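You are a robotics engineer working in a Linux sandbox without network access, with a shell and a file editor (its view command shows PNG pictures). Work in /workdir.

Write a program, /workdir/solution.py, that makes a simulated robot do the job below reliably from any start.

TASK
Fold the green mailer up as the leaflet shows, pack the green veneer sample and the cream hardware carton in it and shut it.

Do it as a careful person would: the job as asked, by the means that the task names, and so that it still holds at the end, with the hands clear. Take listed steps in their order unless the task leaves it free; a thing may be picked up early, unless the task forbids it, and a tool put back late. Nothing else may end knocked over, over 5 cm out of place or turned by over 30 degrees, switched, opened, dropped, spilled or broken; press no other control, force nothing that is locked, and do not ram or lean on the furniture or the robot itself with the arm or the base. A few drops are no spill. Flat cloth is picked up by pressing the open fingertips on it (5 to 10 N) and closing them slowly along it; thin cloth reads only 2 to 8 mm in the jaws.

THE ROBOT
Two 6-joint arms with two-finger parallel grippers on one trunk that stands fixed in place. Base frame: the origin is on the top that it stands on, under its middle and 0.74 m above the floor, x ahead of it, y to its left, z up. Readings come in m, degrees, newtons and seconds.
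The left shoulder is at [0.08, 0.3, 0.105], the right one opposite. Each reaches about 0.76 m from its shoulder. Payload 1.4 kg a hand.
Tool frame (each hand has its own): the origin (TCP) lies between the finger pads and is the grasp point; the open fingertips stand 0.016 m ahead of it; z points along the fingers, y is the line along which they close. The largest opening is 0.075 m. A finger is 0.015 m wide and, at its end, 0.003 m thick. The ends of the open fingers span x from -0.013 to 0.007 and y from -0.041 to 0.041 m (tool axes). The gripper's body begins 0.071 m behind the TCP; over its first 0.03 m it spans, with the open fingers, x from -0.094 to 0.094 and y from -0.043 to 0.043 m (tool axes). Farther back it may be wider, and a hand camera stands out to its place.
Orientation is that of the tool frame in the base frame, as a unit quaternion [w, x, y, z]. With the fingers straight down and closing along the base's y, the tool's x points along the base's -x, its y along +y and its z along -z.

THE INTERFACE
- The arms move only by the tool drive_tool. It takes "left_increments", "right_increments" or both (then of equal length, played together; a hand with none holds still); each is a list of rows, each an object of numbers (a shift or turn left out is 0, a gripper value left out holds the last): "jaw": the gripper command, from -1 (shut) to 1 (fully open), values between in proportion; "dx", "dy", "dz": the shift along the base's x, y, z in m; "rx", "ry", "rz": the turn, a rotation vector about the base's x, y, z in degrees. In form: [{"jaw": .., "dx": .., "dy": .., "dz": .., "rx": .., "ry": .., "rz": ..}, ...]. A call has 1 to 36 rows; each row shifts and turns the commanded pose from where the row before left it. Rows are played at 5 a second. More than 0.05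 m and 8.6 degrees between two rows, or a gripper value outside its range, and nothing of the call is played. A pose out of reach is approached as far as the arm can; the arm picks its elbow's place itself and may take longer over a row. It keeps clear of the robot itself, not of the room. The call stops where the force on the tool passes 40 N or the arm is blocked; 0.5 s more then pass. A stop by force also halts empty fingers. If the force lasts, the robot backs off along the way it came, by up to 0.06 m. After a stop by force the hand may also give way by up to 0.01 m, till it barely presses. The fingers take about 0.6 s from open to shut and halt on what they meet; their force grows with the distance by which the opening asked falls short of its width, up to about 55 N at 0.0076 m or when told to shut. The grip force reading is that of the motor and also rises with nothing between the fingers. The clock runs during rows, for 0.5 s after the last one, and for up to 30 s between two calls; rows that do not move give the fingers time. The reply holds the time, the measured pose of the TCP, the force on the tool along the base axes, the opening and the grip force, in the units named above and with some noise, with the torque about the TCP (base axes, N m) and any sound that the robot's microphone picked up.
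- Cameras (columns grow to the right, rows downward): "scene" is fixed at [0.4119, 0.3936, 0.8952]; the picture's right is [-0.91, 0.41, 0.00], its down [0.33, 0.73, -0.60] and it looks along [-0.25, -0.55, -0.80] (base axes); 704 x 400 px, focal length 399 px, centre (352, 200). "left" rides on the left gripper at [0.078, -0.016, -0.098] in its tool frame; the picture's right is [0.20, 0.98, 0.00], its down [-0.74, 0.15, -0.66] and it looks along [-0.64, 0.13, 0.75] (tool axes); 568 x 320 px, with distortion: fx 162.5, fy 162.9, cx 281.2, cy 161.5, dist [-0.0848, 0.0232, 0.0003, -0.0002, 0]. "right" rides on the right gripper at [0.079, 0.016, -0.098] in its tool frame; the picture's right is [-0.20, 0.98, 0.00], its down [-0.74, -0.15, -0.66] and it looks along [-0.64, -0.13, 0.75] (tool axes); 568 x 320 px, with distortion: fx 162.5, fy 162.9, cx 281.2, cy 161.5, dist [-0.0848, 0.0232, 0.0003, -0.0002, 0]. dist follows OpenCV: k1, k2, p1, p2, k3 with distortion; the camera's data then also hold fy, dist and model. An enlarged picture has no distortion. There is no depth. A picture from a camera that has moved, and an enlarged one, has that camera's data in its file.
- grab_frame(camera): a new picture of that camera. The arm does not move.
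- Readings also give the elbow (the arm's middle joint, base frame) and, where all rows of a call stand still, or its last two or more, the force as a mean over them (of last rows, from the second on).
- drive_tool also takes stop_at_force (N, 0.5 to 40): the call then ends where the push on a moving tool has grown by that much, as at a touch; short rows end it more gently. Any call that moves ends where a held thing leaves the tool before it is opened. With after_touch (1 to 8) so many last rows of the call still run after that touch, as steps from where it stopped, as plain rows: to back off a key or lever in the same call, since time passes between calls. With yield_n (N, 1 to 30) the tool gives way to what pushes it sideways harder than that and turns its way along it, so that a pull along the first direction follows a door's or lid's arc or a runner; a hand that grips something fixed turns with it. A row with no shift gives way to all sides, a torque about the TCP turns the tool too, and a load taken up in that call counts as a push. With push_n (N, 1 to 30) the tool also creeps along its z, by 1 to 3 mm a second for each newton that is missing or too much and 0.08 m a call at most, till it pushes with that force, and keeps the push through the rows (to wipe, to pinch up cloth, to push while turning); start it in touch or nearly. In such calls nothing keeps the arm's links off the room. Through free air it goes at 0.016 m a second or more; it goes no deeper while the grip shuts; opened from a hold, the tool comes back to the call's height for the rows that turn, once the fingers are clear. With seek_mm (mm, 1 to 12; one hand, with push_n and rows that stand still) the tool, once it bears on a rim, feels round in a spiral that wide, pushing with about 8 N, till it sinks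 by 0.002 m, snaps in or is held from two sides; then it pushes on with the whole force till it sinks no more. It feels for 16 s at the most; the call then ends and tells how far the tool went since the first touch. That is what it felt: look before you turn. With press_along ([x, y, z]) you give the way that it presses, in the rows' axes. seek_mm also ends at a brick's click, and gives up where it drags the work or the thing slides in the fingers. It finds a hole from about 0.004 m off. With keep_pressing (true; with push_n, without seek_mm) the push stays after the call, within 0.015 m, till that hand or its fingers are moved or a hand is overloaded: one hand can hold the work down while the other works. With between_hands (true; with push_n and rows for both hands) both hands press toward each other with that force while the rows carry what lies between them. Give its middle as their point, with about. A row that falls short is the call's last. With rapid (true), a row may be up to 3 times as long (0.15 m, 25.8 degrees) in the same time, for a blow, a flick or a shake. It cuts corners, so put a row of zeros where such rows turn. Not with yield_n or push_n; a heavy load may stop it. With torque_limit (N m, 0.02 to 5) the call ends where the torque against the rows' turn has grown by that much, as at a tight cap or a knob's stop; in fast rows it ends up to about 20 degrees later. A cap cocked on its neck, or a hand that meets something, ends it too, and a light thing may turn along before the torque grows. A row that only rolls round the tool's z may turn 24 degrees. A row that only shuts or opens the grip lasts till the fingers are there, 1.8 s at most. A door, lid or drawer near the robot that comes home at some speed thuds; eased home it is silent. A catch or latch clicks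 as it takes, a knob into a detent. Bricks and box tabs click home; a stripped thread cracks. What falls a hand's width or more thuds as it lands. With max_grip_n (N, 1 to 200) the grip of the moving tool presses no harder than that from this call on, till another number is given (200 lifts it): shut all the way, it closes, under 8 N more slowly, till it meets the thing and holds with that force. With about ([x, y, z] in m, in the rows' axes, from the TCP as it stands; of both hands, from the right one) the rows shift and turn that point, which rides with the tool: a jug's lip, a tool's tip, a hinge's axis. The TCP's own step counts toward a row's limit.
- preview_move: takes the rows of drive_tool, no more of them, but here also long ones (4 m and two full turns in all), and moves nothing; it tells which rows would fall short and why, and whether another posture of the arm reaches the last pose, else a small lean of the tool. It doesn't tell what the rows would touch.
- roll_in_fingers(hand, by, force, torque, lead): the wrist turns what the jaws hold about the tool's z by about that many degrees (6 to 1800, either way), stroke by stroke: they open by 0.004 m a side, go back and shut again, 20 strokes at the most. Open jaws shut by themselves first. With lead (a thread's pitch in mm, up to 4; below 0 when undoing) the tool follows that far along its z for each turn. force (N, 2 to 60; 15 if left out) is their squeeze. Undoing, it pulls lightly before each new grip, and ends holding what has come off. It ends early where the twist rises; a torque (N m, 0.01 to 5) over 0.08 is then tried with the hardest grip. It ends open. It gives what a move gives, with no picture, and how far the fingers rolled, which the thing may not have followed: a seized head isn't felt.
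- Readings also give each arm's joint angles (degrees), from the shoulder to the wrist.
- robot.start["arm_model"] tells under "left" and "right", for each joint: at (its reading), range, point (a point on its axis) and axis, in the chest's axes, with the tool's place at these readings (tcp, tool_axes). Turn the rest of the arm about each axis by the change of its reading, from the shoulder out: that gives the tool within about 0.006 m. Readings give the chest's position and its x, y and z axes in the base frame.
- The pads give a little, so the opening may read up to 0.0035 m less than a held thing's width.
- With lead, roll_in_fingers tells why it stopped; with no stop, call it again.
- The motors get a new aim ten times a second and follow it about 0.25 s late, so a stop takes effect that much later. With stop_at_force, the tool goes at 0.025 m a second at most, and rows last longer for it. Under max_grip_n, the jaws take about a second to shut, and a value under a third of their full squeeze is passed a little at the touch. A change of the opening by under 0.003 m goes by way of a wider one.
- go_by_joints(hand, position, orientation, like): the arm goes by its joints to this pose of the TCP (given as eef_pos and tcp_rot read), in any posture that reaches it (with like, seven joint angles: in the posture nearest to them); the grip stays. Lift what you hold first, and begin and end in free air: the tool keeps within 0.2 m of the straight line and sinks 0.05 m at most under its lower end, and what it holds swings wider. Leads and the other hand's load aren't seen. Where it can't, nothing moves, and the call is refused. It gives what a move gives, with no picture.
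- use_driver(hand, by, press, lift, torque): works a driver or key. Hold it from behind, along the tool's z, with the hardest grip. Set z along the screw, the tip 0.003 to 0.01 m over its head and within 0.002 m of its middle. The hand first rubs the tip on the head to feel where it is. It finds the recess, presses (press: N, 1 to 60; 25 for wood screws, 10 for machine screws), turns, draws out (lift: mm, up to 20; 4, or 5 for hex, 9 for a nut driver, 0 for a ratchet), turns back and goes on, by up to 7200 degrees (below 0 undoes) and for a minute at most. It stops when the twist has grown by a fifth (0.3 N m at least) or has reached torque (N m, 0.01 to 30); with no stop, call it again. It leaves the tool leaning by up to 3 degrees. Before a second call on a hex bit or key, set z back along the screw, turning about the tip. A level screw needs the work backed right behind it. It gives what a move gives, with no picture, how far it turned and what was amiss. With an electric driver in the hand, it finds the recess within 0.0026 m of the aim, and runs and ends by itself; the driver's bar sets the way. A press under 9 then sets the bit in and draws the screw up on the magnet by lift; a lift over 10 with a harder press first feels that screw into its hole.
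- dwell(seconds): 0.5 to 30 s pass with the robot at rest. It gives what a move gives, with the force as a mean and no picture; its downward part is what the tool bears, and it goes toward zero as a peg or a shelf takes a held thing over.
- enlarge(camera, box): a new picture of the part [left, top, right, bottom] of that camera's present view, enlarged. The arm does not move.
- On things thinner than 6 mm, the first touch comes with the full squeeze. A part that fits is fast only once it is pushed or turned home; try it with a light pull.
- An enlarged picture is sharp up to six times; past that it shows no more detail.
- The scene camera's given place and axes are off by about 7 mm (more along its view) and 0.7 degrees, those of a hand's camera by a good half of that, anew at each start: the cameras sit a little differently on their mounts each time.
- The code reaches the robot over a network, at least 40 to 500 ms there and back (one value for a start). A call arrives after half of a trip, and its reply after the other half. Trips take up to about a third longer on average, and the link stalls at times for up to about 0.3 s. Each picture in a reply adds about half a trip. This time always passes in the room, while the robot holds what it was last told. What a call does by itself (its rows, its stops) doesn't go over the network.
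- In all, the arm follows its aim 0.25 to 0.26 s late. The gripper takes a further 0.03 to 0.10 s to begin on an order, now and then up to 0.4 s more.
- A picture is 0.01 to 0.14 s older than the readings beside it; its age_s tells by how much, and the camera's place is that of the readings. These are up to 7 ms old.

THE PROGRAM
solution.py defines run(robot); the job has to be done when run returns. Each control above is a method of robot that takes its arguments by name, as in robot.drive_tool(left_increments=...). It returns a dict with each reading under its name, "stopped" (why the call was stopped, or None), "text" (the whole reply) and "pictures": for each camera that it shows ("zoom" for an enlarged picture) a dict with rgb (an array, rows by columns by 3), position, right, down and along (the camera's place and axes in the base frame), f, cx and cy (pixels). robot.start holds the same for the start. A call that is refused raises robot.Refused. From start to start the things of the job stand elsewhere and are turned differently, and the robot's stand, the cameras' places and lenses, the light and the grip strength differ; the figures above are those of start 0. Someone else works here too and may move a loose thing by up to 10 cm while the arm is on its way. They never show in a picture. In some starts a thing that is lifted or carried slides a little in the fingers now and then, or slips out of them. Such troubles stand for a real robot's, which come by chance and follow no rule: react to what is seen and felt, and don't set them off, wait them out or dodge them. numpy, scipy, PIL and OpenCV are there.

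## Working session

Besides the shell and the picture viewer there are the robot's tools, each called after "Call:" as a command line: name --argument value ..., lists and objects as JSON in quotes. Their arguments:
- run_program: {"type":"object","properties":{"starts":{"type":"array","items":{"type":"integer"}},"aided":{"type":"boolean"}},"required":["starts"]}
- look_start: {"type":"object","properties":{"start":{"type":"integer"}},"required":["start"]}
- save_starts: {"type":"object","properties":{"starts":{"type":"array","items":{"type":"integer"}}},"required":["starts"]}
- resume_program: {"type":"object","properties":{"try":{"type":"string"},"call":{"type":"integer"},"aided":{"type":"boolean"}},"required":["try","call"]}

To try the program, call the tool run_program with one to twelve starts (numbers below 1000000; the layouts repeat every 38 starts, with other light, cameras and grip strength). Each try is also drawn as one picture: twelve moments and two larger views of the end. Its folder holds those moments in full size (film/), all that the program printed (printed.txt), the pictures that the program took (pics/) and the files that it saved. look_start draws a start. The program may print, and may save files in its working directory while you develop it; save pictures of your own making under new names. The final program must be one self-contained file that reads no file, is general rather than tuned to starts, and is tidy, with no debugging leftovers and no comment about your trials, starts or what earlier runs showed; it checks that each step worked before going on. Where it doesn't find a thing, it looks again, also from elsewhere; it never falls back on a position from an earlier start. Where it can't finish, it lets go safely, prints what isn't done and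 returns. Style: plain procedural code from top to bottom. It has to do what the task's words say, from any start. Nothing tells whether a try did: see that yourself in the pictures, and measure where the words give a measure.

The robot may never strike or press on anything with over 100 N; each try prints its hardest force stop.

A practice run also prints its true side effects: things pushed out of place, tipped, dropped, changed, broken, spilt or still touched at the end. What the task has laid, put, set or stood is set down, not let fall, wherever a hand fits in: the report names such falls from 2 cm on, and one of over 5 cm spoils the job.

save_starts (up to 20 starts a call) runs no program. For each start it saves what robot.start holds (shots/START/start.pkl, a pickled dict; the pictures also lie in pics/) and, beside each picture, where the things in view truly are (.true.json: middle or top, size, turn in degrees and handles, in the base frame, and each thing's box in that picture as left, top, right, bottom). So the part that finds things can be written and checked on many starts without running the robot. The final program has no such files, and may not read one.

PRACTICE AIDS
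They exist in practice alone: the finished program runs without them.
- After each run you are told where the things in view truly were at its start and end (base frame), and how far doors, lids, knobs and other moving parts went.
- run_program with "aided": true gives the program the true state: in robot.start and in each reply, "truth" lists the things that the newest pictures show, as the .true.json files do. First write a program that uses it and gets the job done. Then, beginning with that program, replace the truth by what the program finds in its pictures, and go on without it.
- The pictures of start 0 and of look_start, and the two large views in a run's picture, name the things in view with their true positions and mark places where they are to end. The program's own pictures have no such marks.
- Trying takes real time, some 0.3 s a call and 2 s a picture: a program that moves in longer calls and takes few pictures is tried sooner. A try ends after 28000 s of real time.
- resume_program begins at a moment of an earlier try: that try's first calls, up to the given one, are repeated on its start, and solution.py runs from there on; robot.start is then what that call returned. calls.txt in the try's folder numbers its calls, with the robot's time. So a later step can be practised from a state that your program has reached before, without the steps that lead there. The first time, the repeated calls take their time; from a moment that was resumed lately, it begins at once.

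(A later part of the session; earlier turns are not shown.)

Call:
run_program --starts '[9,16,10,13,17,18,19,22]' --aided true

```text
start 9: the program ran to its end; ended at 1092 s after 440 calls; force stops 0; side effects: none; picture: runs/083_start9/film.png
truly, at the start (base frame, m): green mailer middle [0.23, -0.164, 0.002], turned -157.0 degrees; green veneer sample middle [0.022, -0.559, 0.008], turned 25.0 degrees; green mailer inside top [0.232, -0.168, 0.003], turned -157.0 degrees; cream hardware carton middle [0.233, 0.091, 0.009], turned 161.0 degrees; green mailer left lid wing middle [0.399, -0.281, 0.002], turned to 0.0 degrees (shut 90.0, open 0.0); green mailer left back ear middle [0.374, -0.196, 0.002], turned to 0.0 degrees (shut 90.0, open 0.0); green mailer lid middle [0.298, -0.323, 0.002], turned to -0.0 degrees (shut 90.0, open 0.0); green mailer tuck flap middle [0.33, -0.398, 0.002], turned to -0.0 degrees (shut 90.0, open 0.0); green mailer back wall middle [0.264, -0.244, 0.002], turned to -0.0 degrees (shut 90.0, open 0.0); green mailer left outer wall middle [0.349, -0.114, 0.002], turned to -0.0 degrees (shut 90.0, open 0.0); green mailer left wall top middle [0.38, -0.1, 0.002], turned to -0.0 degrees (shut 90.0, open 0.0); green mailer left inner wall middle [0.411, -0.087, 0.002], turned to -0.0 degrees (shut 90.0, open 0.0); green mailer right lid wing middle [0.197, -0.366, 0.002], turned to 0.0 degrees (shut 90.0, open 0.0); green mailer right back ear middle [0.153, -0.29, 0.002], turned to 0.0 degrees (shut 90.0, open 0.0); green mailer left front ear middle [0.307, -0.038, 0.002], turned to -0.0 degrees (shut 90.0, open 0.0); green mailer front wall middle [0.196, -0.084, 0.002], turned to 0.0 degrees (shut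 90.0, open 0.0)
truly, at the end (base frame, m): green mailer right wall top middle [0.263, -0.121, 0.063], turned to 81.5 degrees (shut 90.0, open 0.0); green mailer right outer wall middle [0.262, -0.124, 0.032], turned to 89.6 degrees (shut 90.0, open 0.0); green mailer right inner wall middle [0.263, -0.117, 0.034], turned to 97.8 degrees (shut 90.0, open 0.0); green mailer right lid wing middle [0.265, -0.113, 0.038], turned to 90.5 degrees (shut 90.0, open 0.0); green mailer left wall top middle [0.3, 0.066, 0.063], turned to 83.1 degrees (shut 90.0, open 0.0); green mailer left outer wall middle [0.301, 0.069, 0.032], turned to 89.6 degrees (shut 90.0, open 0.0); green mailer left inner wall middle [0.3, 0.062, 0.033], turned to 96.2 degrees (shut 90.0, open 0.0); green mailer left lid wing middle [0.3, 0.057, 0.038], turned to 90.8 degrees (shut 90.0, open 0.0); green mailer lid middle [0.282, -0.028, 0.06], turned to 91.4 degrees (shut 90.0, open 0.0); green mailer back wall middle [0.336, -0.039, 0.032], turned to 91.0 degrees (shut 90.0, open 0.0); green mailer tuck flap middle [0.229, -0.017, 0.031], turned to 88.2 degrees (shut 90.0, open 0.0); green mailer front wall middle [0.226, -0.016, 0.032], turned to 89.2 degrees (shut 90.0, open 0.0); leaflet middle [-0.169, -0.2, 0.133], turned 90.0 degrees
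truly, parts that move: green mailer left lid wing turns from 90 (shut) to 0 (open) degrees: 0 at the start, 0 to 172 on the way, 90.8 at the end; green mailer left back ear turns from 90 (shut) to 0 (open) degrees: 0 at the start, 0 to 95.3 on the way, 89.5 at the end; green mailer lid turns from 90 (shut) to 0 (open) degrees: -0 at the start, -0.2 to 91.4 on the way, 91.4 at the end; green mailer tuck flap turns from 90 (shut) to 0 (open) degrees: -0 at the start, -0 to 120.6 on the way, 88.2 at the end; green mailer back wall turns from 90 (shut) to 0 (open) degrees: -0 at the start, -0.1 to 91.3 on the way, 91 at the end; green mailer left outer wall turns from 90 (shut) to 0 (open) degrees: -0 at the start, -0 to 91.9 on the way, 89.6 at the end; green mailer left wall top turns from 90 (shut) to 0 (open) degrees: -0 at the start, -0.1 to 98 on the way, 83.1 at the end; green mailer left inner wall turns from 90 (shut) to 0 (open) degrees: -0 at the start, -0.1 to 106.6 on the way, 96.2 at the end
Seat wall (outer-): the front wall is not in the jaws.
The mailer is folded, packed and shut.

start 16: the program ran to its end; ended at 33 s after 18 calls; force stops 0; side effects: none; picture: runs/083_start16/film.png
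truly, at the start (base frame, m): green mailer middle [0.222, -0.151, 0.002], turned 102.0 degrees; green veneer sample middle [0.04, -0.478, 0.008], turned 167.0 degrees; green mailer inside top [0.218, -0.152, 0.003], turned 102.0 degrees; cream hardware carton middle [0.016, 0.163, 0.009], turned -76.0 degrees; green mailer left front ear middle [0.33, -0.251, 0.002], turned to -0.0 degrees (shut 90.0, open 0.0); green mailer left inner wall middle [0.262, -0.343, 0.002], turned to 0.0 degrees (shut 90.0, open 0.0); green mailer left wall top middle [0.255, -0.311, 0.002], turned to 0.0 degrees (shut 90.0, open 0.0); green mailer left outer wall middle [0.248, -0.278, 0.002], turned to -0.0 degrees (shut 90.0, open 0.0); green mailer front wall middle [0.307, -0.134, 0.002], turned to 0.0 degrees (shut 90.0, open 0.0); green mailer left back ear middle [0.163, -0.286, 0.002], turned to 0.0 degrees (shut 90.0, open 0.0); green mailer back wall middle [0.137, -0.169, 0.002], turned to -0.0 degrees (shut 90.0, open 0.0); green mailer right front ear middle [0.281, -0.017, 0.002], turned to -0.0 degrees (shut 90.0, open 0.0); green mailer right inner wall middle [0.182, 0.041, 0.002], turned to 0.0 degrees (shut 90.0, open 0.0); green mailer left lid wing middle [0.075, -0.294, 0.002], turned to 0.0 degrees (shut 90.0, open 0.0); green mailer right outer wall middle [0.196, -0.025, 0.002], turned to -0.0 degrees (shut 90.0, open 0.0); green mailer right wall top middle [0.189, 0.008, 0.002], turned to 0.0 degrees (shut 90.0, open 0.0)
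truly, at the end (base frame, m): green mailer middle [0.222, -0.151, 0.002], turned 102.0 degrees; green veneer sample middle [0.04, -0.478, 0.008], turned 167.0 degrees; green mailer inside top [0.218, -0.152, 0.003], turned 102.0 degrees; cream hardware carton middle [0.016, 0.163, 0.009], turned -76.0 degrees; green mailer left inner wall middle [0.262, -0.343, 0.002], turned to 0.0 degrees (shut 90.0, open 0.0); green mailer left wall top middle [0.255, -0.311, 0.002], turned to 0.0 degrees (shut 90.0, open 0.0); green mailer left back ear middle [0.163, -0.286, 0.002], turned to 0.0 degrees (shut 90.0, open 0.0); green mailer left outer wall middle [0.248, -0.278, 0.002], turned to -0.0 degrees (shut 90.0, open 0.0); green mailer left lid wing middle [0.075, -0.294, 0.002], turned to 0.0 degrees (shut 90.0, open 0.0); green mailer left front ear middle [0.33, -0.251, 0.002], turned to -0.0 degrees (shut 90.0, open 0.0); green mailer back wall middle [0.137, -0.169, 0.002], turned to -0.0 degrees (shut 90.0, open 0.0); green mailer lid middle [0.053, -0.187, 0.002], turned to -0.0 degrees (shut 90.0, open 0.0); green mailer front wall middle [0.307, -0.134, 0.002], turned to 0.0 degrees (shut 90.0, open 0.0); green mailer tuck flap middle [-0.027, -0.203, 0.002], turned to -0.0 degrees (shut 90.0, open 0.0); green mailer right back ear middle [0.114, -0.052, 0.002], turned to 0.0 degrees (shut 90.0, open 0.0); green mailer right lid wing middle [0.03, -0.08, 0.002], turned to 0.0 degrees (shut 90.0, open 0.0)
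truly, parts that move: green mailer left front ear turns from 90 (shut) to 0 (open) degrees: -0 at the start, -0 to -0 on the way, -0 at the end; green mailer left inner wall turns from 90 (shut) to 0 (open) degrees: 0 at the start, 0 to 0 on the way, 0 at the end; green mailer left wall top turns from 90 (shut) to 0 (open) degrees: 0 at the start, 0 to 0 on the way, 0 at the end; green mailer left outer wall turns from 90 (shut) to 0 (open) degrees: -0 at the start, -0 to -0 on the way, -0 at the end; green mailer front wall turns from 90 (shut) to 0 (open) degrees: 0 at the start, 0 to 0 on the way, 0 at the end; green mailer left back ear turns from 90 (shut) to 0 (open) degrees: 0 at the start, 0 to 0 on the way, 0 at the end; green mailer back wall turns from 90 (shut) to 0 (open) degrees: -0 at the start, -0 to -0 on the way, -0 at the end; green mailer right front ear turns from 90 (shut) to 0 (open) degrees: -0 at the start, -0 to -0 on the way, -0 at the end
Stopped because the right hand finds no place to look from: the mailer is not folded up or packed or shut.

start 10: the program ran to its end; ended at 1116 s after 447 calls; force stops 0; side effects: none; picture: runs/083_start10/film.png
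truly, at the start (base frame, m): green mailer middle [0.251, -0.143, 0.002], turned 79.0 degrees; green veneer sample middle [0.121, -0.561, 0.008], turned -66.0 degrees; green mailer inside top [0.247, -0.142, 0.003], turned 79.0 degrees; cream hardware carton middle [0.072, 0.109, 0.009], turned 37.0 degrees; green mailer left front ear middle [0.312, -0.277, 0.002], turned to -0.0 degrees (shut 90.0, open 0.0); green mailer front wall middle [0.336, -0.159, 0.002], turned to 0.0 degrees (shut 90.0, open 0.0); green mailer left outer wall middle [0.226, -0.269, 0.002], turned to -0.0 degrees (shut 90.0, open 0.0); green mailer left wall top middle [0.22, -0.303, 0.002], turned to 0.0 degrees (shut 90.0, open 0.0); green mailer left inner wall middle [0.214, -0.335, 0.002], turned to 0.0 degrees (shut 90.0, open 0.0); green mailer right front ear middle [0.358, -0.041, 0.002], turned to -0.0 degrees (shut 90.0, open 0.0); green mailer left back ear middle [0.144, -0.244, 0.002], turned to 0.0 degrees (shut 90.0, open 0.0); green mailer right inner wall middle [0.288, 0.05, 0.002], turned to 0.0 degrees (shut 90.0, open 0.0); green mailer back wall middle [0.165, -0.126, 0.002], turned to -0.0 degrees (shut 90.0, open 0.0); green mailer right outer wall middle [0.276, -0.016, 0.002], turned to -0.0 degrees (shut 90.0, open 0.0); green mailer left lid wing middle [0.06, -0.217, 0.002], turned to 0.0 degrees (shut 90.0, open 0.0); green mailer lid middle [0.082, -0.11, 0.002], turned to -0.0 degrees (shut 90.0, open 0.0)
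truly, at the end (base frame, m): green mailer left wall top middle [0.28, 0.129, 0.062], turned to 93.6 degrees (shut 90.0, open 0.0); green mailer left outer wall middle [0.281, 0.132, 0.032], turned to 89.6 degrees (shut 90.0, open 0.0); green mailer left inner wall middle [0.279, 0.125, 0.032], turned to 85.7 degrees (shut 90.0, open 0.0); green mailer right wall top middle [0.236, -0.057, 0.062], turned to 93.2 degrees (shut 90.0, open 0.0); green mailer right outer wall middle [0.236, -0.06, 0.032], turned to 89.6 degrees (shut 90.0, open 0.0); green mailer right inner wall middle [0.237, -0.053, 0.032], turned to 86.1 degrees (shut 90.0, open 0.0); green mailer right lid wing middle [0.239, -0.049, 0.038], turned to 90.5 degrees (shut 90.0, open 0.0); green mailer front wall middle [0.203, 0.049, 0.032], turned to 89.5 degrees (shut 90.0, open 0.0); green mailer tuck flap middle [0.206, 0.048, 0.031], turned to 87.8 degrees (shut 90.0, open 0.0); green mailer lid middle [0.259, 0.036, 0.06], turned to 91.7 degrees (shut 90.0, open 0.0); green mailer back wall middle [0.313, 0.023, 0.032], turned to 90.7 degrees (shut 90.0, open 0.0)
truly, parts that move: green mailer left front ear turns from 90 (shut) to 0 (open) degrees: -0 at the start, -0.2 to 109.2 on the way, 89.5 at the end; green mailer front wall turns from 90 (shut) to 0 (open) degrees: 0 at the start, 0 to 91.2 on the way, 89.5 at the end; green mailer left outer wall turns from 90 (shut) to 0 (open) degrees: -0 at the start, -0 to 92.1 on the way, 89.6 at the end; green mailer left wall top turns from 90 (shut) to 0 (open) degrees: 0 at the start, -0.1 to 98.2 on the way, 93.6 at the end; green mailer left inner wall turns from 90 (shut) to 0 (open) degrees: 0 at the start, -0.2 to 107.8 on the way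, 85.7 at the end; green mailer right front ear turns from 90 (shut) to 0 (open) degrees: -0 at the start, -0.5 to 90 on the way, 89.5 at the end; green mailer left back ear turns from 90 (shut) to 0 (open) degrees: 0 at the start, 0 to 97.2 on the way, 89.5 at the end; green mailer right inner wall turns from 90 (shut) to 0 (open) degrees: 0 at the start, -0.1 to 107.3 on the way, 86.1 at the end
The mailer is folded, packed and shut.

start 13: the program ran to its end; ended at 1095 s after 431 calls; force stops 0; side effects: none; picture: runs/083_start13/film.png
truly, at the start (base frame, m): green mailer middle [0.232, -0.247, 0.002], turned 100.0 degrees; green veneer sample middle [0.052, -0.66, 0.008], turned 60.0 degrees; green mailer inside top [0.228, -0.247, 0.003], turned 100.0 degrees; cream hardware carton middle [0.09, 0.098, 0.009], turned 122.0 degrees; green mailer left front ear middle [0.338, -0.349, 0.002], turned to -0.0 degrees (shut 90.0, open 0.0); green mailer front wall middle [0.318, -0.231, 0.002], turned to 0.0 degrees (shut 90.0, open 0.0); green mailer left outer wall middle [0.255, -0.374, 0.002], turned to -0.0 degrees (shut 90.0, open 0.0); green mailer left wall top middle [0.262, -0.407, 0.002], turned to 0.0 degrees (shut 90.0, open 0.0); green mailer left inner wall middle [0.268, -0.44, 0.002], turned to 0.0 degrees (shut 90.0, open 0.0); green mailer right front ear middle [0.295, -0.113, 0.002], turned to -0.0 degrees (shut 90.0, open 0.0); green mailer left back ear middle [0.17, -0.38, 0.002], turned to 0.0 degrees (shut 90.0, open 0.0); green mailer back wall middle [0.146, -0.262, 0.002], turned to -0.0 degrees (shut 90.0, open 0.0); green mailer right outer wall middle [0.209, -0.12, 0.002], turned to -0.0 degrees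 (shut 90.0, open 0.0); green mailer right wall top middle [0.203, -0.086, 0.002], turned to 0.0 degrees (shut 90.0, open 0.0); green mailer right back ear middle [0.126, -0.144, 0.002], turned to 0.0 degrees (shut 90.0, open 0.0); green mailer right inner wall middle [0.197, -0.054, 0.002], turned to 0.0 degrees (shut 90.0, open 0.0)
truly, at the end (base frame, m): green mailer middle [0.239, 0.007, 0.002], turned -108.0 degrees; green mailer left wall top middle [0.268, 0.098, 0.062], turned to 93.9 degrees (shut 90.0, open 0.0); green mailer left front ear middle [0.238, 0.108, 0.031], turned to 89.5 degrees (shut 90.0, open 0.0); green mailer left outer wall middle [0.269, 0.101, 0.032], turned to 89.6 degrees (shut 90.0, open 0.0); green mailer left inner wall middle [0.267, 0.094, 0.032], turned to 85.4 degrees (shut 90.0, open 0.0); green mailer right wall top middle [0.21, -0.083, 0.062], turned to 92.7 degrees (shut 90.0, open 0.0); green mailer left lid wing middle [0.267, 0.09, 0.038], turned to 90.6 degrees (shut 90.0, open 0.0); green mailer right outer wall middle [0.209, -0.086, 0.032], turned to 89.6 degrees (shut 90.0, open 0.0); green mailer right inner wall middle [0.211, -0.08, 0.032], turned to 86.6 degrees (shut 90.0, open 0.0); green mailer right lid wing middle [0.213, -0.076, 0.038], turned to 90.6 degrees (shut 90.0, open 0.0); green mailer front wall middle [0.185, 0.025, 0.032], turned to 89.1 degrees (shut 90.0, open 0.0); green mailer tuck flap middle [0.188, 0.024, 0.031], turned to 88.2 degrees (shut 90.0, open 0.0); green mailer lid middle [0.24, 0.007, 0.06], turned to 91.4 degrees (shut 90.0, open 0.0)
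truly, parts that move: green mailer left front ear turns from 90 (shut) to 0 (open) degrees: -0 at the start, -0.2 to 112.3 on the way, 89.5 at the end; green mailer front wall turns from 90 (shut) to 0 (open) degrees: 0 at the start, 0 to 91.2 on the way, 89.1 at the end; green mailer left outer wall turns from 90 (shut) to 0 (open) degrees: -0 at the start, -0 to 92.5 on the way, 89.6 at the end; green mailer left wall top turns from 90 (shut) to 0 (open) degrees: 0 at the start, -0.1 to 98.1 on the way, 93.9 at the end; green mailer left inner wall turns from 90 (shut) to 0 (open) degrees: 0 at the start, 0 to 108 on the way, 85.4 at the end; green mailer right front ear turns from 90 (shut) to 0 (open) degrees: -0 at the start, -1.7 to 90 on the way, 89.5 at the end; green mailer left back ear turns from 90 (shut) to 0 (open) degrees: 0 at the start, 0 to 97.3 on the way, 89.5 at the end; green mailer back wall turns from 90 (shut) to 0 (open) degrees: -0 at the start, -0.1 to 91.3 on the way, 91.1 at the end
The mailer is folded, packed and shut.

start 17: the program ran to its end; ended at 1059 s after 409 calls; force stops 1, the hardest at 40 N; side effects: none; picture: runs/083_start17/film.png
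truly, at the start (base frame, m): green mailer middle [0.301, 0.198, 0.002], turned 56.0 degrees; green veneer sample middle [0.368, -0.073, 0.008], turned 56.0 degrees; green mailer inside top [0.298, 0.2, 0.003], turned 56.0 degrees; cream hardware carton middle [0.021, 0.551, 0.009], turned -160.0 degrees; green mailer right outer wall middle [0.373, 0.305, 0.002], turned to -0.0 degrees (shut 90.0, open 0.0); green mailer right wall top middle [0.392, 0.333, 0.002], turned to 0.0 degrees (shut 90.0, open 0.0); green mailer right front ear middle [0.439, 0.25, 0.002], turned to -0.0 degrees (shut 90.0, open 0.0); green mailer right inner wall middle [0.41, 0.361, 0.002], turned to 0.0 degrees (shut 90.0, open 0.0); green mailer right back ear middle [0.297, 0.345, 0.002], turned to 0.0 degrees (shut 90.0, open 0.0); green mailer front wall middle [0.373, 0.149, 0.002], turned to 0.0 degrees (shut 90.0, open 0.0); green mailer back wall middle [0.229, 0.246, 0.002], turned to -0.0 degrees (shut 90.0, open 0.0); green mailer right lid wing middle [0.218, 0.385, 0.002], turned to 0.0 degrees (shut 90.0, open 0.0); green mailer lid middle [0.158, 0.293, 0.002], turned to -0.0 degrees (shut 90.0, open 0.0); green mailer left front ear middle [0.306, 0.05, 0.002], turned to -0.0 degrees (shut 90.0, open 0.0); green mailer left outer wall middle [0.23, 0.09, 0.002], turned to -0.0 degrees (shut 90.0, open 0.0); green mailer left back ear middle [0.163, 0.145, 0.002], turned to 0.0 degrees (shut 90.0, open 0.0)
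truly, at the end (base frame, m): green mailer middle [0.31, 0.04, 0.002], turned -81.0 degrees; green veneer sample middle [0.309, 0.043, 0.011], turned 98.0 degrees; green mailer inside top [0.314, 0.04, 0.003], turned -81.0 degrees; cream hardware carton middle [0.309, 0.042, 0.028], turned -81.0 degrees; green mailer right wall top middle [0.325, -0.055, 0.062], turned to 93.1 degrees (shut 90.0, open 0.0); green mailer right front ear middle [0.294, -0.059, 0.031], turned to 89.5 degrees (shut 90.0, open 0.0); green mailer right outer wall middle [0.326, -0.058, 0.032], turned to 89.6 degrees (shut 90.0, open 0.0); green mailer right inner wall middle [0.324, -0.051, 0.032], turned to 86.3 degrees (shut 90.0, open 0.0); green mailer right lid wing middle [0.325, -0.046, 0.038], turned to 91.2 degrees (shut 90.0, open 0.0); green mailer left wall top middle [0.295, 0.134, 0.063], turned to 90.7 degrees (shut 90.0, open 0.0); green mailer left outer wall middle [0.295, 0.137, 0.032], turned to 89.6 degrees (shut 90.0, open 0.0); green mailer left inner wall middle [0.296, 0.13, 0.032], turned to 88.6 degrees (shut 90.0, open 0.0); green mailer left lid wing middle [0.298, 0.125, 0.038], turned to 90.7 degrees (shut 90.0, open 0.0); green mailer lid middle [0.311, 0.04, 0.06], turned to 91.5 degrees (shut 90.0, open 0.0); green mailer front wall middle [0.254, 0.031, 0.032], turned to 89.5 degrees (shut 90.0, open 0.0); green mailer tuck flap middle [0.257, 0.031, 0.031], turned to 88.0 degrees (shut 90.0, open 0.0)
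truly, parts that move: green mailer right outer wall turns from 90 (shut) to 0 (open) degrees: -0 at the start, -0 to 91.6 on the way, 89.6 at the end; green mailer right wall top turns from 90 (shut) to 0 (open) degrees: 0 at the start, -0.1 to 97.9 on the way, 93.1 at the end; green mailer right front ear turns from 90 (shut) to 0 (open) degrees: -0 at the start, -0.2 to 101.1 on the way, 89.5 at the end; green mailer right inner wall turns from 90 (shut) to 0 (open) degrees: 0 at the start, -0.1 to 108.2 on the way, 86.3 at the end; green mailer right back ear turns from 90 (shut) to 0 (open) degrees: 0 at the start, 0 to 95.1 on the way, 89.5 at the end; green mailer front wall turns from 90 (shut) to 0 (open) degrees: 0 at the start, 0 to 91.2 on the way, 89.5 at the end; green mailer back wall turns from 90 (shut) to 0 (open) degrees: -0 at the start, -0.1 to 91.3 on the way, 90.9 at the end; green mailer right lid wing turns from 90 (shut) to 0 (open) degrees: 0 at the start, 0 to 172 on the way, 91.2 at the end
Raise front wall (front): a move was cut short.
The mailer is folded, packed and shut.

start 18: the program ran to its end; ended at 1343 s after 472 calls; force stops 0; side effects: none; picture: runs/083_start18/film.png
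truly, at the start (base frame, m): green mailer middle [0.223, -0.175, 0.002], turned 94.0 degrees; green veneer sample middle [0.074, -0.481, 0.008], turned 42.0 degrees; green mailer inside top [0.219, -0.175, 0.003], turned 94.0 degrees; cream hardware carton middle [0.038, 0.133, 0.009], turned -153.0 degrees; green mailer left front ear middle [0.316, -0.289, 0.002], turned to -0.0 degrees (shut 90.0, open 0.0); green mailer front wall middle [0.309, -0.169, 0.002], turned to 0.0 degrees (shut 90.0, open 0.0); green mailer left outer wall middle [0.231, -0.303, 0.002], turned to -0.0 degrees (shut 90.0, open 0.0); green mailer left wall top middle [0.233, -0.337, 0.002], turned to 0.0 degrees (shut 90.0, open 0.0); green mailer left inner wall middle [0.235, -0.37, 0.002], turned to 0.0 degrees (shut 90.0, open 0.0); green mailer left back ear middle [0.145, -0.3, 0.002], turned to 0.0 degrees (shut 90.0, open 0.0); green mailer right front ear middle [0.3, -0.05, 0.002], turned to -0.0 degrees (shut 90.0, open 0.0); green mailer back wall middle [0.136, -0.18, 0.002], turned to -0.0 degrees (shut 90.0, open 0.0); green mailer right outer wall middle [0.214, -0.046, 0.002], turned to -0.0 degrees (shut 90.0, open 0.0); green mailer right inner wall middle [0.21, 0.021, 0.002], turned to 0.0 degrees (shut 90.0, open 0.0); green mailer right wall top middle [0.212, -0.012, 0.002], turned to 0.0 degrees (shut 90.0, open 0.0); green mailer left lid wing middle [0.057, -0.295, 0.002], turned to 0.0 degrees (shut 90.0, open 0.0)
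truly, at the end (base frame, m): green mailer left wall top middle [0.244, 0.118, 0.063], turned to 90.4 degrees (shut 90.0, open 0.0); green mailer left outer wall middle [0.244, 0.121, 0.032], turned to 89.6 degrees (shut 90.0, open 0.0); green mailer left inner wall middle [0.245, 0.114, 0.033], turned to 88.9 degrees (shut 90.0, open 0.0); green mailer left lid wing middle [0.247, 0.109, 0.038], turned to 91.6 degrees (shut 90.0, open 0.0); green mailer right wall top middle [0.272, -0.07, 0.062], turned to 93.0 degrees (shut 90.0, open 0.0); green mailer right outer wall middle [0.272, -0.074, 0.032], turned to 89.6 degrees (shut 90.0, open 0.0); green mailer right inner wall middle [0.271, -0.067, 0.032], turned to 86.4 degrees (shut 90.0, open 0.0); green mailer right lid wing middle [0.271, -0.062, 0.038], turned to 91.4 degrees (shut 90.0, open 0.0); green mailer lid middle [0.259, 0.024, 0.06], turned to 91.6 degrees (shut 90.0, open 0.0)
truly, parts that move: green mailer left front ear turns from 90 (shut) to 0 (open) degrees: -0 at the start, -0.2 to 91.8 on the way, 89.5 at the end; green mailer front wall turns from 90 (shut) to 0 (open) degrees: 0 at the start, 0 to 91.2 on the way, 89.4 at the end; green mailer left outer wall turns from 90 (shut) to 0 (open) degrees: -0 at the start, -0 to 90.6 on the way, 89.6 at the end; green mailer left wall top turns from 90 (shut) to 0 (open) degrees: 0 at the start, -0.1 to 98.4 on the way, 90.4 at the end; green mailer left inner wall turns from 90 (shut) to 0 (open) degrees: 0 at the start, -0.1 to 107.5 on the way, 88.9 at the end; green mailer left back ear turns from 90 (shut) to 0 (open) degrees: 0 at the start, 0 to 94 on the way, 89.5 at the end; green mailer right front ear turns from 90 (shut) to 0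 (open) degrees: -0 at the start, -1.2 to 89.8 on the way, 89.5 at the end; green mailer back wall turns from 90 (shut) to 0 (open) degrees: -0 at the start, -0.2 to 91.3 on the way, 90.8 at the end
The mailer is folded, packed and shut.

start 19: the program ran to its end; ended at 1143 s after 436 calls; force stops 0; side effects: none; picture: runs/083_start19/film.png
truly, at the start (base frame, m): green mailer middle [0.196, 0.212, 0.002], turned 97.0 degrees; green veneer sample middle [0.142, -0.175, 0.008], turned -59.0 degrees; green mailer inside top [0.192, 0.212, 0.003], turned 97.0 degrees; cream hardware carton middle [0.019, 0.497, 0.009], turned 141.0 degrees; green mailer front wall middle [0.282, 0.223, 0.002], turned to 0.0 degrees (shut 90.0, open 0.0); green mailer right front ear middle [0.266, 0.342, 0.002], turned to -0.0 degrees (shut 90.0, open 0.0); green mailer left front ear middle [0.295, 0.103, 0.002], turned to -0.0 degrees (shut 90.0, open 0.0); green mailer right outer wall middle [0.18, 0.34, 0.002], turned to -0.0 degrees (shut 90.0, open 0.0); green mailer right wall top middle [0.176, 0.374, 0.002], turned to 0.0 degrees (shut 90.0, open 0.0); green mailer right inner wall middle [0.172, 0.407, 0.002], turned to 0.0 degrees (shut 90.0, open 0.0); green mailer left outer wall middle [0.211, 0.084, 0.002], turned to -0.0 degrees (shut 90.0, open 0.0); green mailer right back ear middle [0.096, 0.321, 0.002], turned to 0.0 degrees (shut 90.0, open 0.0); green mailer back wall middle [0.109, 0.202, 0.002], turned to -0.0 degrees (shut 90.0, open 0.0); green mailer left wall top middle [0.215, 0.05, 0.002], turned to 0.0 degrees (shut 90.0, open 0.0); green mailer left inner wall middle [0.219, 0.017, 0.002], turned to 0.0 degrees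 (shut 90.0, open 0.0); green mailer left back ear middle [0.125, 0.083, 0.002], turned to 0.0 degrees (shut 90.0, open 0.0)
truly, at the end (base frame, m): green mailer middle [0.211, -0.035, 0.002], turned -85.0 degrees; green veneer sample middle [0.211, -0.036, 0.011], turned 96.0 degrees; cream hardware carton middle [0.02, 0.5, 0.009], turned 139.0 degrees; green mailer right lid wing middle [0.284, -0.138, 0.118], turned to 0.2 degrees (shut 90.0, open 0.0); green mailer right wall top middle [0.219, -0.13, 0.063], turned to 81.6 degrees (shut 90.0, open 0.0); green mailer right outer wall middle [0.22, -0.133, 0.032], turned to 89.6 degrees (shut 90.0, open 0.0); green mailer right front ear middle [0.187, -0.132, 0.031], turned to 89.5 degrees (shut 90.0, open 0.0); green mailer right inner wall middle [0.219, -0.126, 0.034], turned to 97.6 degrees (shut 90.0, open 0.0); leaflet middle [-0.249, 0.221, 0.133], turned 88.0 degrees; green mailer tuck flap middle [0.278, -0.029, 0.199], turned to 0.7 degrees (shut 90.0, open 0.0); green mailer lid middle [0.274, -0.029, 0.117], turned to 1.6 degrees (shut 90.0, open 0.0); green mailer front wall middle [0.154, -0.04, 0.032], turned to 88.2 degrees (shut 90.0, open 0.0); green mailer back wall middle [0.27, -0.03, 0.032], turned to 85.9 degrees (shut 90.0, open 0.0)
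truly, parts that move: green mailer front wall turns from 90 (shut) to 0 (open) degrees: 0 at the start, 0 to 90.2 on the way, 88.2 at the end; green mailer right front ear turns from 90 (shut) to 0 (open) degrees: -0 at the start, -0.2 to 89.8 on the way, 89.5 at the end; green mailer left front ear turns from 90 (shut) to 0 (open) degrees: -0 at the start, -0.3 to 107 on the way, 89.5 at the end; green mailer right outer wall turns from 90 (shut) to 0 (open) degrees: -0 at the start, -0 to 90.2 on the way, 89.6 at the end; green mailer right wall top turns from 90 (shut) to 0 (open) degrees: 0 at the start, -0.2 to 81.6 on the way, 81.6 at the end; green mailer right inner wall turns from 90 (shut) to 0 (open) degrees: 0 at the start, -0.1 to 108.5 on the way, 97.6 at the end; green mailer left outer wall turns from 90 (shut) to 0 (open) degrees: -0 at the start, -23.4 to 91.8 on the way, 89.5 at the end; green mailer right back ear turns from 90 (shut) to 0 (open) degrees: 0 at the start, 0 to 90 on the way, 89.5 at the end
Put aside (veneer sample): the load has slipped out of the jaws.
Roll first wall (outer-): a move was cut short.
Roll first wall (outer-): a move was cut short.
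Seat wall (outer-): the mailer does not look as expected.
Put in (hardware carton): the load has slipped out of the jaws.

start 22: the program ran to its end; ended at 339 s after 129 calls; force stops 0; side effects: none; picture: runs/083_start22/film.png
truly, at the start (base frame, m): green mailer middle [0.233, -0.297, 0.002], turned 90.0 degrees; green veneer sample middle [0.051, -0.54, 0.008], turned 70.0 degrees; green mailer inside top [0.229, -0.297, 0.003], turned 90.0 degrees; cream hardware carton middle [0.19, 0.076, 0.009], turned 3.0 degrees; green mailer front wall middle [0.32, -0.296, 0.002], turned to 0.0 degrees (shut 90.0, open 0.0); green mailer left front ear middle [0.319, -0.416, 0.002], turned to -0.0 degrees (shut 90.0, open 0.0); green mailer right front ear middle [0.319, -0.177, 0.002], turned to -0.0 degrees (shut 90.0, open 0.0); green mailer left outer wall middle [0.234, -0.426, 0.002], turned to -0.0 degrees (shut 90.0, open 0.0); green mailer right outer wall middle [0.233, -0.168, 0.002], turned to -0.0 degrees (shut 90.0, open 0.0); green mailer left wall top middle [0.234, -0.459, 0.002], turned to 0.0 degrees (shut 90.0, open 0.0); green mailer right wall top middle [0.233, -0.134, 0.002], turned to 0.0 degrees (shut 90.0, open 0.0); green mailer back wall middle [0.146, -0.297, 0.002], turned to -0.0 degrees (shut 90.0, open 0.0); green mailer left inner wall middle [0.234, -0.493, 0.002], turned to 0.0 degrees (shut 90.0, open 0.0); green mailer right inner wall middle [0.233, -0.1, 0.002], turned to 0.0 degrees (shut 90.0, open 0.0); green mailer left back ear middle [0.148, -0.417, 0.002], turned to 0.0 degrees (shut 90.0, open 0.0); green mailer right back ear middle [0.147, -0.177, 0.002], turned to 0.0 degrees (shut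 90.0, open 0.0)
truly, at the end (base frame, m): green mailer middle [0.261, -0.097, 0.002], turned -57.0 degrees; green veneer sample middle [0.028, -0.571, 0.008], turned 90.0 degrees; green mailer inside top [0.264, -0.095, 0.003], turned -57.0 degrees; cream hardware carton middle [-0.119, -0.482, 0.009], turned -90.0 degrees; green mailer right front ear middle [0.267, -0.236, 0.027], turned to -0.2 degrees (shut 90.0, open 0.0); green mailer right inner wall middle [0.367, -0.262, 0.002], turned to -0.1 degrees (shut 90.0, open 0.0); green mailer right wall top middle [0.349, -0.234, 0.002], turned to -0.1 degrees (shut 90.0, open 0.0); green mailer right outer wall middle [0.331, -0.206, 0.002], turned to 0.1 degrees (shut 90.0, open 0.0); green mailer front wall middle [0.202, -0.135, 0.028], turned to 62.9 degrees (shut 90.0, open 0.0); green mailer right back ear middle [0.398, -0.152, 0.002], turned to 0.6 degrees (shut 90.0, open 0.0); green mailer left inner wall middle [0.155, 0.068, 0.004], turned to 0.7 degrees (shut 90.0, open 0.0); green mailer left lid wing middle [0.348, 0.089, 0.002], turned to 1.4 degrees (shut 90.0, open 0.0); green mailer left back ear middle [0.268, 0.05, 0.002], turned to 1.3 degrees (shut 90.0, open 0.0); green mailer left wall top middle [0.173, 0.04, 0.002], turned to 0.9 degrees (shut 90.0, open 0.0); green mailer left front ear middle [0.138, -0.034, 0.028], turned to -0.1 degrees (shut 90.0, open 0.0)
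truly, parts that move: green mailer front wall turns from 90 (shut) to 0 (open) degrees: 0 at the start, 0 to 89.7 on the way, 62.9 at the end; green mailer left front ear turns from 90 (shut) to 0 (open) degrees: -0 at the start, -0.1 to -0 on the way, -0.1 at the end; green mailer right front ear turns from 90 (shut) to 0 (open) degrees: -0 at the start, -0.2 to -0 on the way, -0.2 at the end; green mailer left outer wall turns from 90 (shut) to 0 (open) degrees: -0 at the start, -0 to 2.3 on the way, 0.6 at the end; green mailer right outer wall turns from 90 (shut) to 0 (open) degrees: -0 at the start, -0 to 0.6 on the way, 0.1 at the end; green mailer left wall top turns from 90 (shut) to 0 (open) degrees: 0 at the start, 0 to 0.9 on the way, 0.9 at the end; green mailer right wall top turns from 90 (shut) to 0 (open) degrees: 0 at the start, -0.2 to 0 on the way, -0.1 at the end; green mailer back wall turns from 90 (shut) to 0 (open) degrees: -0 at the start, -0.3 to 0.2 on the way, 0.2 at the end
Stopped because the mailer does not look as expected: the mailer is not folded up or packed or shut.
```

```bash
cd /workdir; cat tmp/dry.txt; echo; for s in 9 16 10 13 17 18 19 22; do ./lt 83 $s | cut -c1-700; done
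```

```text
28 OK L48; 26 OK L47; 29 OK L53 drag3(6,0); 30 OK L50 drag3(4,-8); 31 OK L53 drag3(2,-12); 32 OK L53; 33 OK L46 drag3(-2,8); 34 OK L54; 35 OK L55 drag17(0,2) drag3(2,0); 36 OK L49 drag3(0,6); 
9: #46rafrwa #55rafrwa #61rafrwa #69rafrwa l#84 r 0.66 l#87 r 0.64 #120rabawa #135ovbawa #151foeaf- #171foeab- #177foeaf+ #194foeab+ #200raflo+ #214raflo- #240rofiwao- ! 274 heard: click, click #279rosewao+ ! 293 heard: click, click l#297 r 0.67 l#300 r 0.69 #300sewao+ #309sewao- E#316 THE FRONT WALL IS NOT IN THE JAWS #325puin #354puin #374fowiw- #387fowiw+ #405lali #426shli END#440 t1092 real2067
16: E#12 THE RIGHT HAND FINDS NO PLACE TO LOOK F END#18 t33 real52 F0 B
10: #48rafrwa #58rafrwa #66rafrwa #75rafrwa #123rabawa #138foeaf- #158foeab- l#163 l 0.67 #172foeaf+ #185foeab+ #191raflo+ #205raflo- #225rofiwao- ! 264 heard: click, click #269rosewao+ ! 283 heard: click, click #287sewao+ #293sewao- #311puin #344puin #371fowiw- #385fowiw+ #404fowiw+ #416fowiw+ #423lali #433shli END#447 t1116 real2115
13: #50rafrwa drag3(2,10) #55rafrwa drag3(2,6) #60rafrwa drag3(2,4) #65rafrwa drag3(0,4) #70rafrwa #76rafrwa #84rafrwa #90rafrwa #137rabawa #152foeaf- #172foeab- #183foeaf+ #200foeab+ #206raflo+ #220raflo- #241rofiwao- ! 275 heard: click, click l#280 l 0.68 #283rosewao+ ! 297 heard: click, click #301sewao+ #307sewao- #328puin #355puin #376fowiw- #389fowiw+ #407lali #417shli END#431 t1095 real2129
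17: #46rafrwa drag3(4,0) #51rafrwa ! 53 stopped in row 30 (left hand): the force on the tool pa E#55 A MOVE WAS CUT SHORT #64rafrwa #70rafrwa #116rabawa #132ovbawa #140foeaf+ #149foeab+ #155foeaf- #168foeab- #179raflo- #193raflo+ #214rofiwao+ ! 245 heard: click, click #251rosewao- ! 265 heard: click, click #269sewao- #278sewao+ #294puin #322puin #342fowiw+ #355fowiw- #374lali #395shli END#409 t1058 real2086
18: drag17(6,-4) #58rafrwa #70rafrwa #76rafrwa #82rafrwa #132rabawa #147ovbawa #163foeaf- #176foeab- #187foeaf+ #200foeab+ #206raflo+ #220raflo- #241rofiwao- ! 276 heard: click, click l#281 l 0.63 l#284 l 0.68 #284rosewao+ ! 298 heard: click, click #302sewao+ #308sewao- #326puin #352puin #391fowiw- #405fowiw+ ! 421 the left forearm leant on something, up to 5 N #424fowiw+ l#429 r 0.69 #436fowiw+ l#443 r 0.69 #443lali #458shli END#472 t1342 real2544
19: drag16(4,0) E#47 THE LOAD HAS SLIPPED OUT OF THE JAWS #61rafrwa drag3(2,-2) #67rafrwa #73rafrwa #81rafrwa #127rabawa #142ovbawa #158foeaf- #171foeab- #182foeaf+ #204foeab+ #221raflo+ #235raflo- l#240 r 0.67 #258rofiwao- ! 276 right hand out of reach (row 2: the arm would meet the E#278 A MOVE WAS CUT SHORT #287rofiwao- ! 290 right hand out of reach (row 2: the arm would meet the E#292 A MOVE WAS CUT SHORT #301rofiwao- ! 330 heard: click, click #336rosewao+ ! 350 heard: click, click #354sewao+ #368sewao- l#373 r 0.19 l#376 r 0.21 l#379 r 0.20 E#379 THE MAILER DOES NOT LOOK AS EXPECTED #388puin #416puin E#435 THE LOAD HAS SLIPPED OUT OF THE JAWS END#436 t1142 real2090
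22: #52rafrwa drag3(4,12) #57rafrwa drag3(2,6) #62rafrwa drag3(2,2) #67rafrwa #73rafrwa #79rafrwa l#104 l 0.61 l#107 l 0.58 l#110 l 0.57 l#115 l 0.37 l#118 l 0.38 l#121 l 0.38 E#121 THE MAILER DOES NOT LOOK AS EXPECTED END#129 t339 real628 F
```

```bash
cd /workdir; wc -l src/*; ./lt 83 16 | head -40; cat dev/sh.py | head -120
```

```text
   186 src/1_arm.py
   146 src/2_box.py
   220 src/3_move.py
   230 src/4_see.py
   153 src/4b_find.py
   255 src/5_folds.py
   130 src/6_plan.py
   237 src/7_look.py
   344 src/8_steps.py
   137 src/8b_items.py
   109 src/9_run.py
  2147 total
16: E#12 THE RIGHT HAND FINDS NO PLACE TO LOOK F END#18 t33 real52 F0 B
"""offline shell: exec this, then boot(n)"""
import os; os.environ['OMP_NUM_THREADS']=os.environ['OPENBLAS_NUM_THREADS']='1'
import sys,glob,time,pickle,json
from PIL import Image
sys.path.insert(0,'/workdir/dev'); from mock import Mock
for _f in sorted(glob.glob('/workdir/src/*.py')): exec(compile(open(_f).read(),_f,'exec'))
np.set_printoptions(precision=3,suppress=True,linewidth=170)
def boot(n):
    g=globals(); g['N']=n
    if 'OUT' not in g: exec(open('/workdir/dev/plan_in.py').read(),g)
    g['do_job']=g['find_mailer']; STATE.clear(); run(Mock(n))
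def sheet(ims,cols,name='a'):
    h,w=np.max([i.shape[:2] for i in ims],0); ims=[np.pad(np.clip(i,0,255).astype(np.uint8),((0,h-i.shape[0]),(0,w-i.shape[1]),(0,0))) for i in ims]; ims+=[0*ims[0]]*(-len(ims)%cols)
    Image.fromarray(np.vstack([np.hstack(ims[i:i+cols]) for i in range(0,len(ims),cols)])).save(f'/workdir/tmp/{name}.png')
def why(h,ways,pose):
    L=[]
    for i,w in enumerate(at_pose(ways,pose)):
        q=true_inverse(h,w['p'],w['R']); B=arm_balls(h,q,w['width'])
        for qq in (q,postures(h,[w])[0]): m=np.minimum(qq-JOINT_LOW,JOINT_HIGH-qq); L.append((m.min(),'J%d'%(m.argmin()+1),i))
        for a,b,n,k in ((B[:15],B[15:20],'own',10),(B,POST,'post',0),(B[:15],np.array([[*foot_of(h)[:2],.03,.045]]),'foot',0),(B,item_balls(),'item',0)): L.append((1000*ball_gap(a,b)+k,n,i))
        L+=[(1000*(B[10:,2]-B[10:,3]).min(),'table',i),(1000*(leaflet_distance(B[:,:3])-B[:,3]).min()-8,'leaf',i)]
    seen={}
    for v,n,i in sorted(L): seen.setdefault(n,'%d%s@%d'%(v,n,i))
    return ' '.join(list(seen.values())[:3])
def gapwhy(hand,ways,ow,pose,**k):
    a,b=[arm_balls(h,postures(h,at_pose([backed_off(w,0) for w in p],pose)),0) for h,p in((hand,ways),(OTHER[hand],ow))]
    d=np.linalg.norm(a[:,:,None,None,:3]-b[...,:3],axis=-1)-a[:,:,None,None,3]-b[...,3]; l=np.vstack([a,b]); c=(card_distance(panel_frames(lying_at(pose,dict(STATE['box'],**k))),l[...,:3])-l[...,3]); c[:,:16]=1
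    return 'gap%d w%db%d-w%db%d'%(1000*d.min()+20,*np.unravel_index(d.argmin(),d.shape))+' card%d w%db%d'%(1000*c.min()+10,*np.unravel_index(c.argmin(),c.shape))
def diag(jobs,helps,top=2,**k):
    for hand,side,ways in jobs:
        P=PLACES; r=room_at(hand,ways,P); r[r>0]=np.minimum(r[r>0],2*mailer_room(P[r>0])); L=[]
        for hold in HOLDS:
            if hold[0]!=hand: ow=helps(hold,side); b=room_at(hold[0],hold_path(hold,easy_wall())[:3:2]+ow,P,r); L.append((b.max(),(b>5).sum(),hold,b.argmax()))
        for v,n,hold,i in sorted(L)[::-1][:top]:
            ow=helps(hold,side)
            print(hand[0],'alone%d'%r.max(),*(('%.0f n%d'%(v,n),hold[1:],P[i],why(hand,ways,P[i]),'/',why(hold[0],hold_path(hold,easy_wall())[:3:2]+ow,P[i]),gapwhy(hand,ways,ow,P[i],**k)) if v>0 else '-'))
            if v<=0: break
from functools import lru_cache
def seg(a,b,d=4): a,b=np.array(a,float),np.array(b,float); return np.linspace(a,b,max(2,int(np.linalg.norm(b-a)/d)+1))
@lru_cache(99)
def cloud(w,s=-1):
    """balls in the tool frame, mm"""
    P=[]
    for z in (16,13,10,6,2,-2,-6,-10,-15,-20,-25,-30,-35,-40,-45,-50,-57):
        x0=np.interp(-z,[-16,0,20,37,47,51],[-4,-19,-38,-55,-75,-95]); t=np.interp(-z,[-16,0,12,20,35,50,58],[3,4.5,7,10,16,22,24])
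        for sg in(1,-1):
            for y in ((w/2+t,) if w<3 else (w/2,w/2+t)): P.append(seg((x0,sg*y,z),(8,sg*y,z),5 if z>-12 else 9))
    for z in(-58,-72,-86):
        c=[(-96,-44,z),(8,-44,z),(8,44,z),(-96,44,z)]
        for a,b in zip(c,c[1:]+c[:1]): P.append(seg(a,b,9))
    P=np.vstack(P); P=np.c_[P,0*P[:,0]]
    B=[(-44,0,-100,29),(-44,0,-125,29),(-80,0,-95,18),(-44,0,-166,42),(85,-16*s,-108,17)]+[(*p,5) for p in seg((-15,0,-122),(70,-16*s,-112),10)]
    return np.vstack([P,B])/1000
def pts(way,s=-1):
    c=cloud(round(way['width']*1000),s); return way['p']+c[:,:3]@way['R'].T,c[:,3]
def gaps(way,box,s=-1,names=NAMES):
    P,r=pts(way,s); F=panel_frames(box); d={n:1000*(card_distance(F,P,[n])-r).min() for n in names}; d['table']=1000*(P[:,2]-r).min(); return d
def near(way,lim=8,s=-1,**ang): return ' '.join('%s:%d'%(k,v) for k,v in gaps(way,dict(FLAT,**ang),s).items() if v<lim)
def load(run_,n,start='*'):
    d=glob.glob('/workdir/runs/%03d_start%s'%(run_,start))[0]; S=pickle.load(open(d+'/states.pkl','rb')); STATE.clear(); STATE.update({'load':{},'table':pickle.load(open('/workdir/tmp/table.pkl','rb'))[int(d.split('start')[1])%38],**pickle.loads(S[n])[0]})
    r={}
    for h in SIDE:
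        p,R=forward(h,STATE['command'][h])[:2]; x,y,z,w=Rotation.from_matrix(R).as_quat(); r.update({h+'_eef_pos':p,h+'_tcp_rot':[w,x,y,z],h+'_width':STATE['way'][h]['width']})
    STATE['reading']=r; return d
TN={'front':'front wall','back':'back wall','lid':'lid','tuck':'tuck flap'}
for t_,s_ in (('+','right'),('-','left')): TN.update({'outer'+t_:s_+' outer wall','top'+t_:s_+' wall top','inner'+t_:s_+' inner wall','front ear'+t_:s_+' front ear','back ear'+t_:s_+' back ear','wing'+t_:s_+' lid wing'})
@lru_cache(4)
def _pics(d): return pickle.load(open(d+'/pics.pkl','rb'))
def pic(run_,n,start='*'):
    """the camera of picture-call n, and the true box in the program's frame"""
    d=load(run_,n-1,start); p=[p for p in _pics(d) if p[0]==n][0]; STATE['reading']=p[3]; T=p[4]; cam=view_of(p[1],p[2])
    if 'green mailer' not in T: return cam,None
    o=pickle.loads(pickle.load(open(d+'/states.pkl','rb'))[n-1])[1]; m=T['green mailer']; xy=rot(Z,o[2])[:2,:2]@m['centre'][:2]+o[:2]
    return cam,dict(FLAT,x=xy[0],y=xy[1],yaw=m['yaw']+o[2],**{k:T['green mailer '+t]['now'] for k,t in TN.items() if 'green mailer '+t in T})
def draw(cam,box=None,k=1):
    im=cv2.resize((255*(cam['rgb']/255)**.8).astype(np.uint8),None,fx=k,fy=k)
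    if box is not None:
        _,P,uv,nm=outline_in_view(panel_frames(box),cam); off=edge_offsets(cam,uv,nm,3)/slack(cam,P) if len(uv) else []
        for p,o in zip(uv,off): cv2.circle(im,tuple(int(v) for v in (p+.5)*k),1,(255,255,0) if abs(o)<1.2 else (255,0,0) if np.isnan(o) else (0,128,255),-1)
    return im
def fail(n): STATE.clear(); STATE.update(pickle.load(open('/workdir/tmp/fail%d.pkl'%n,'rb')))
```

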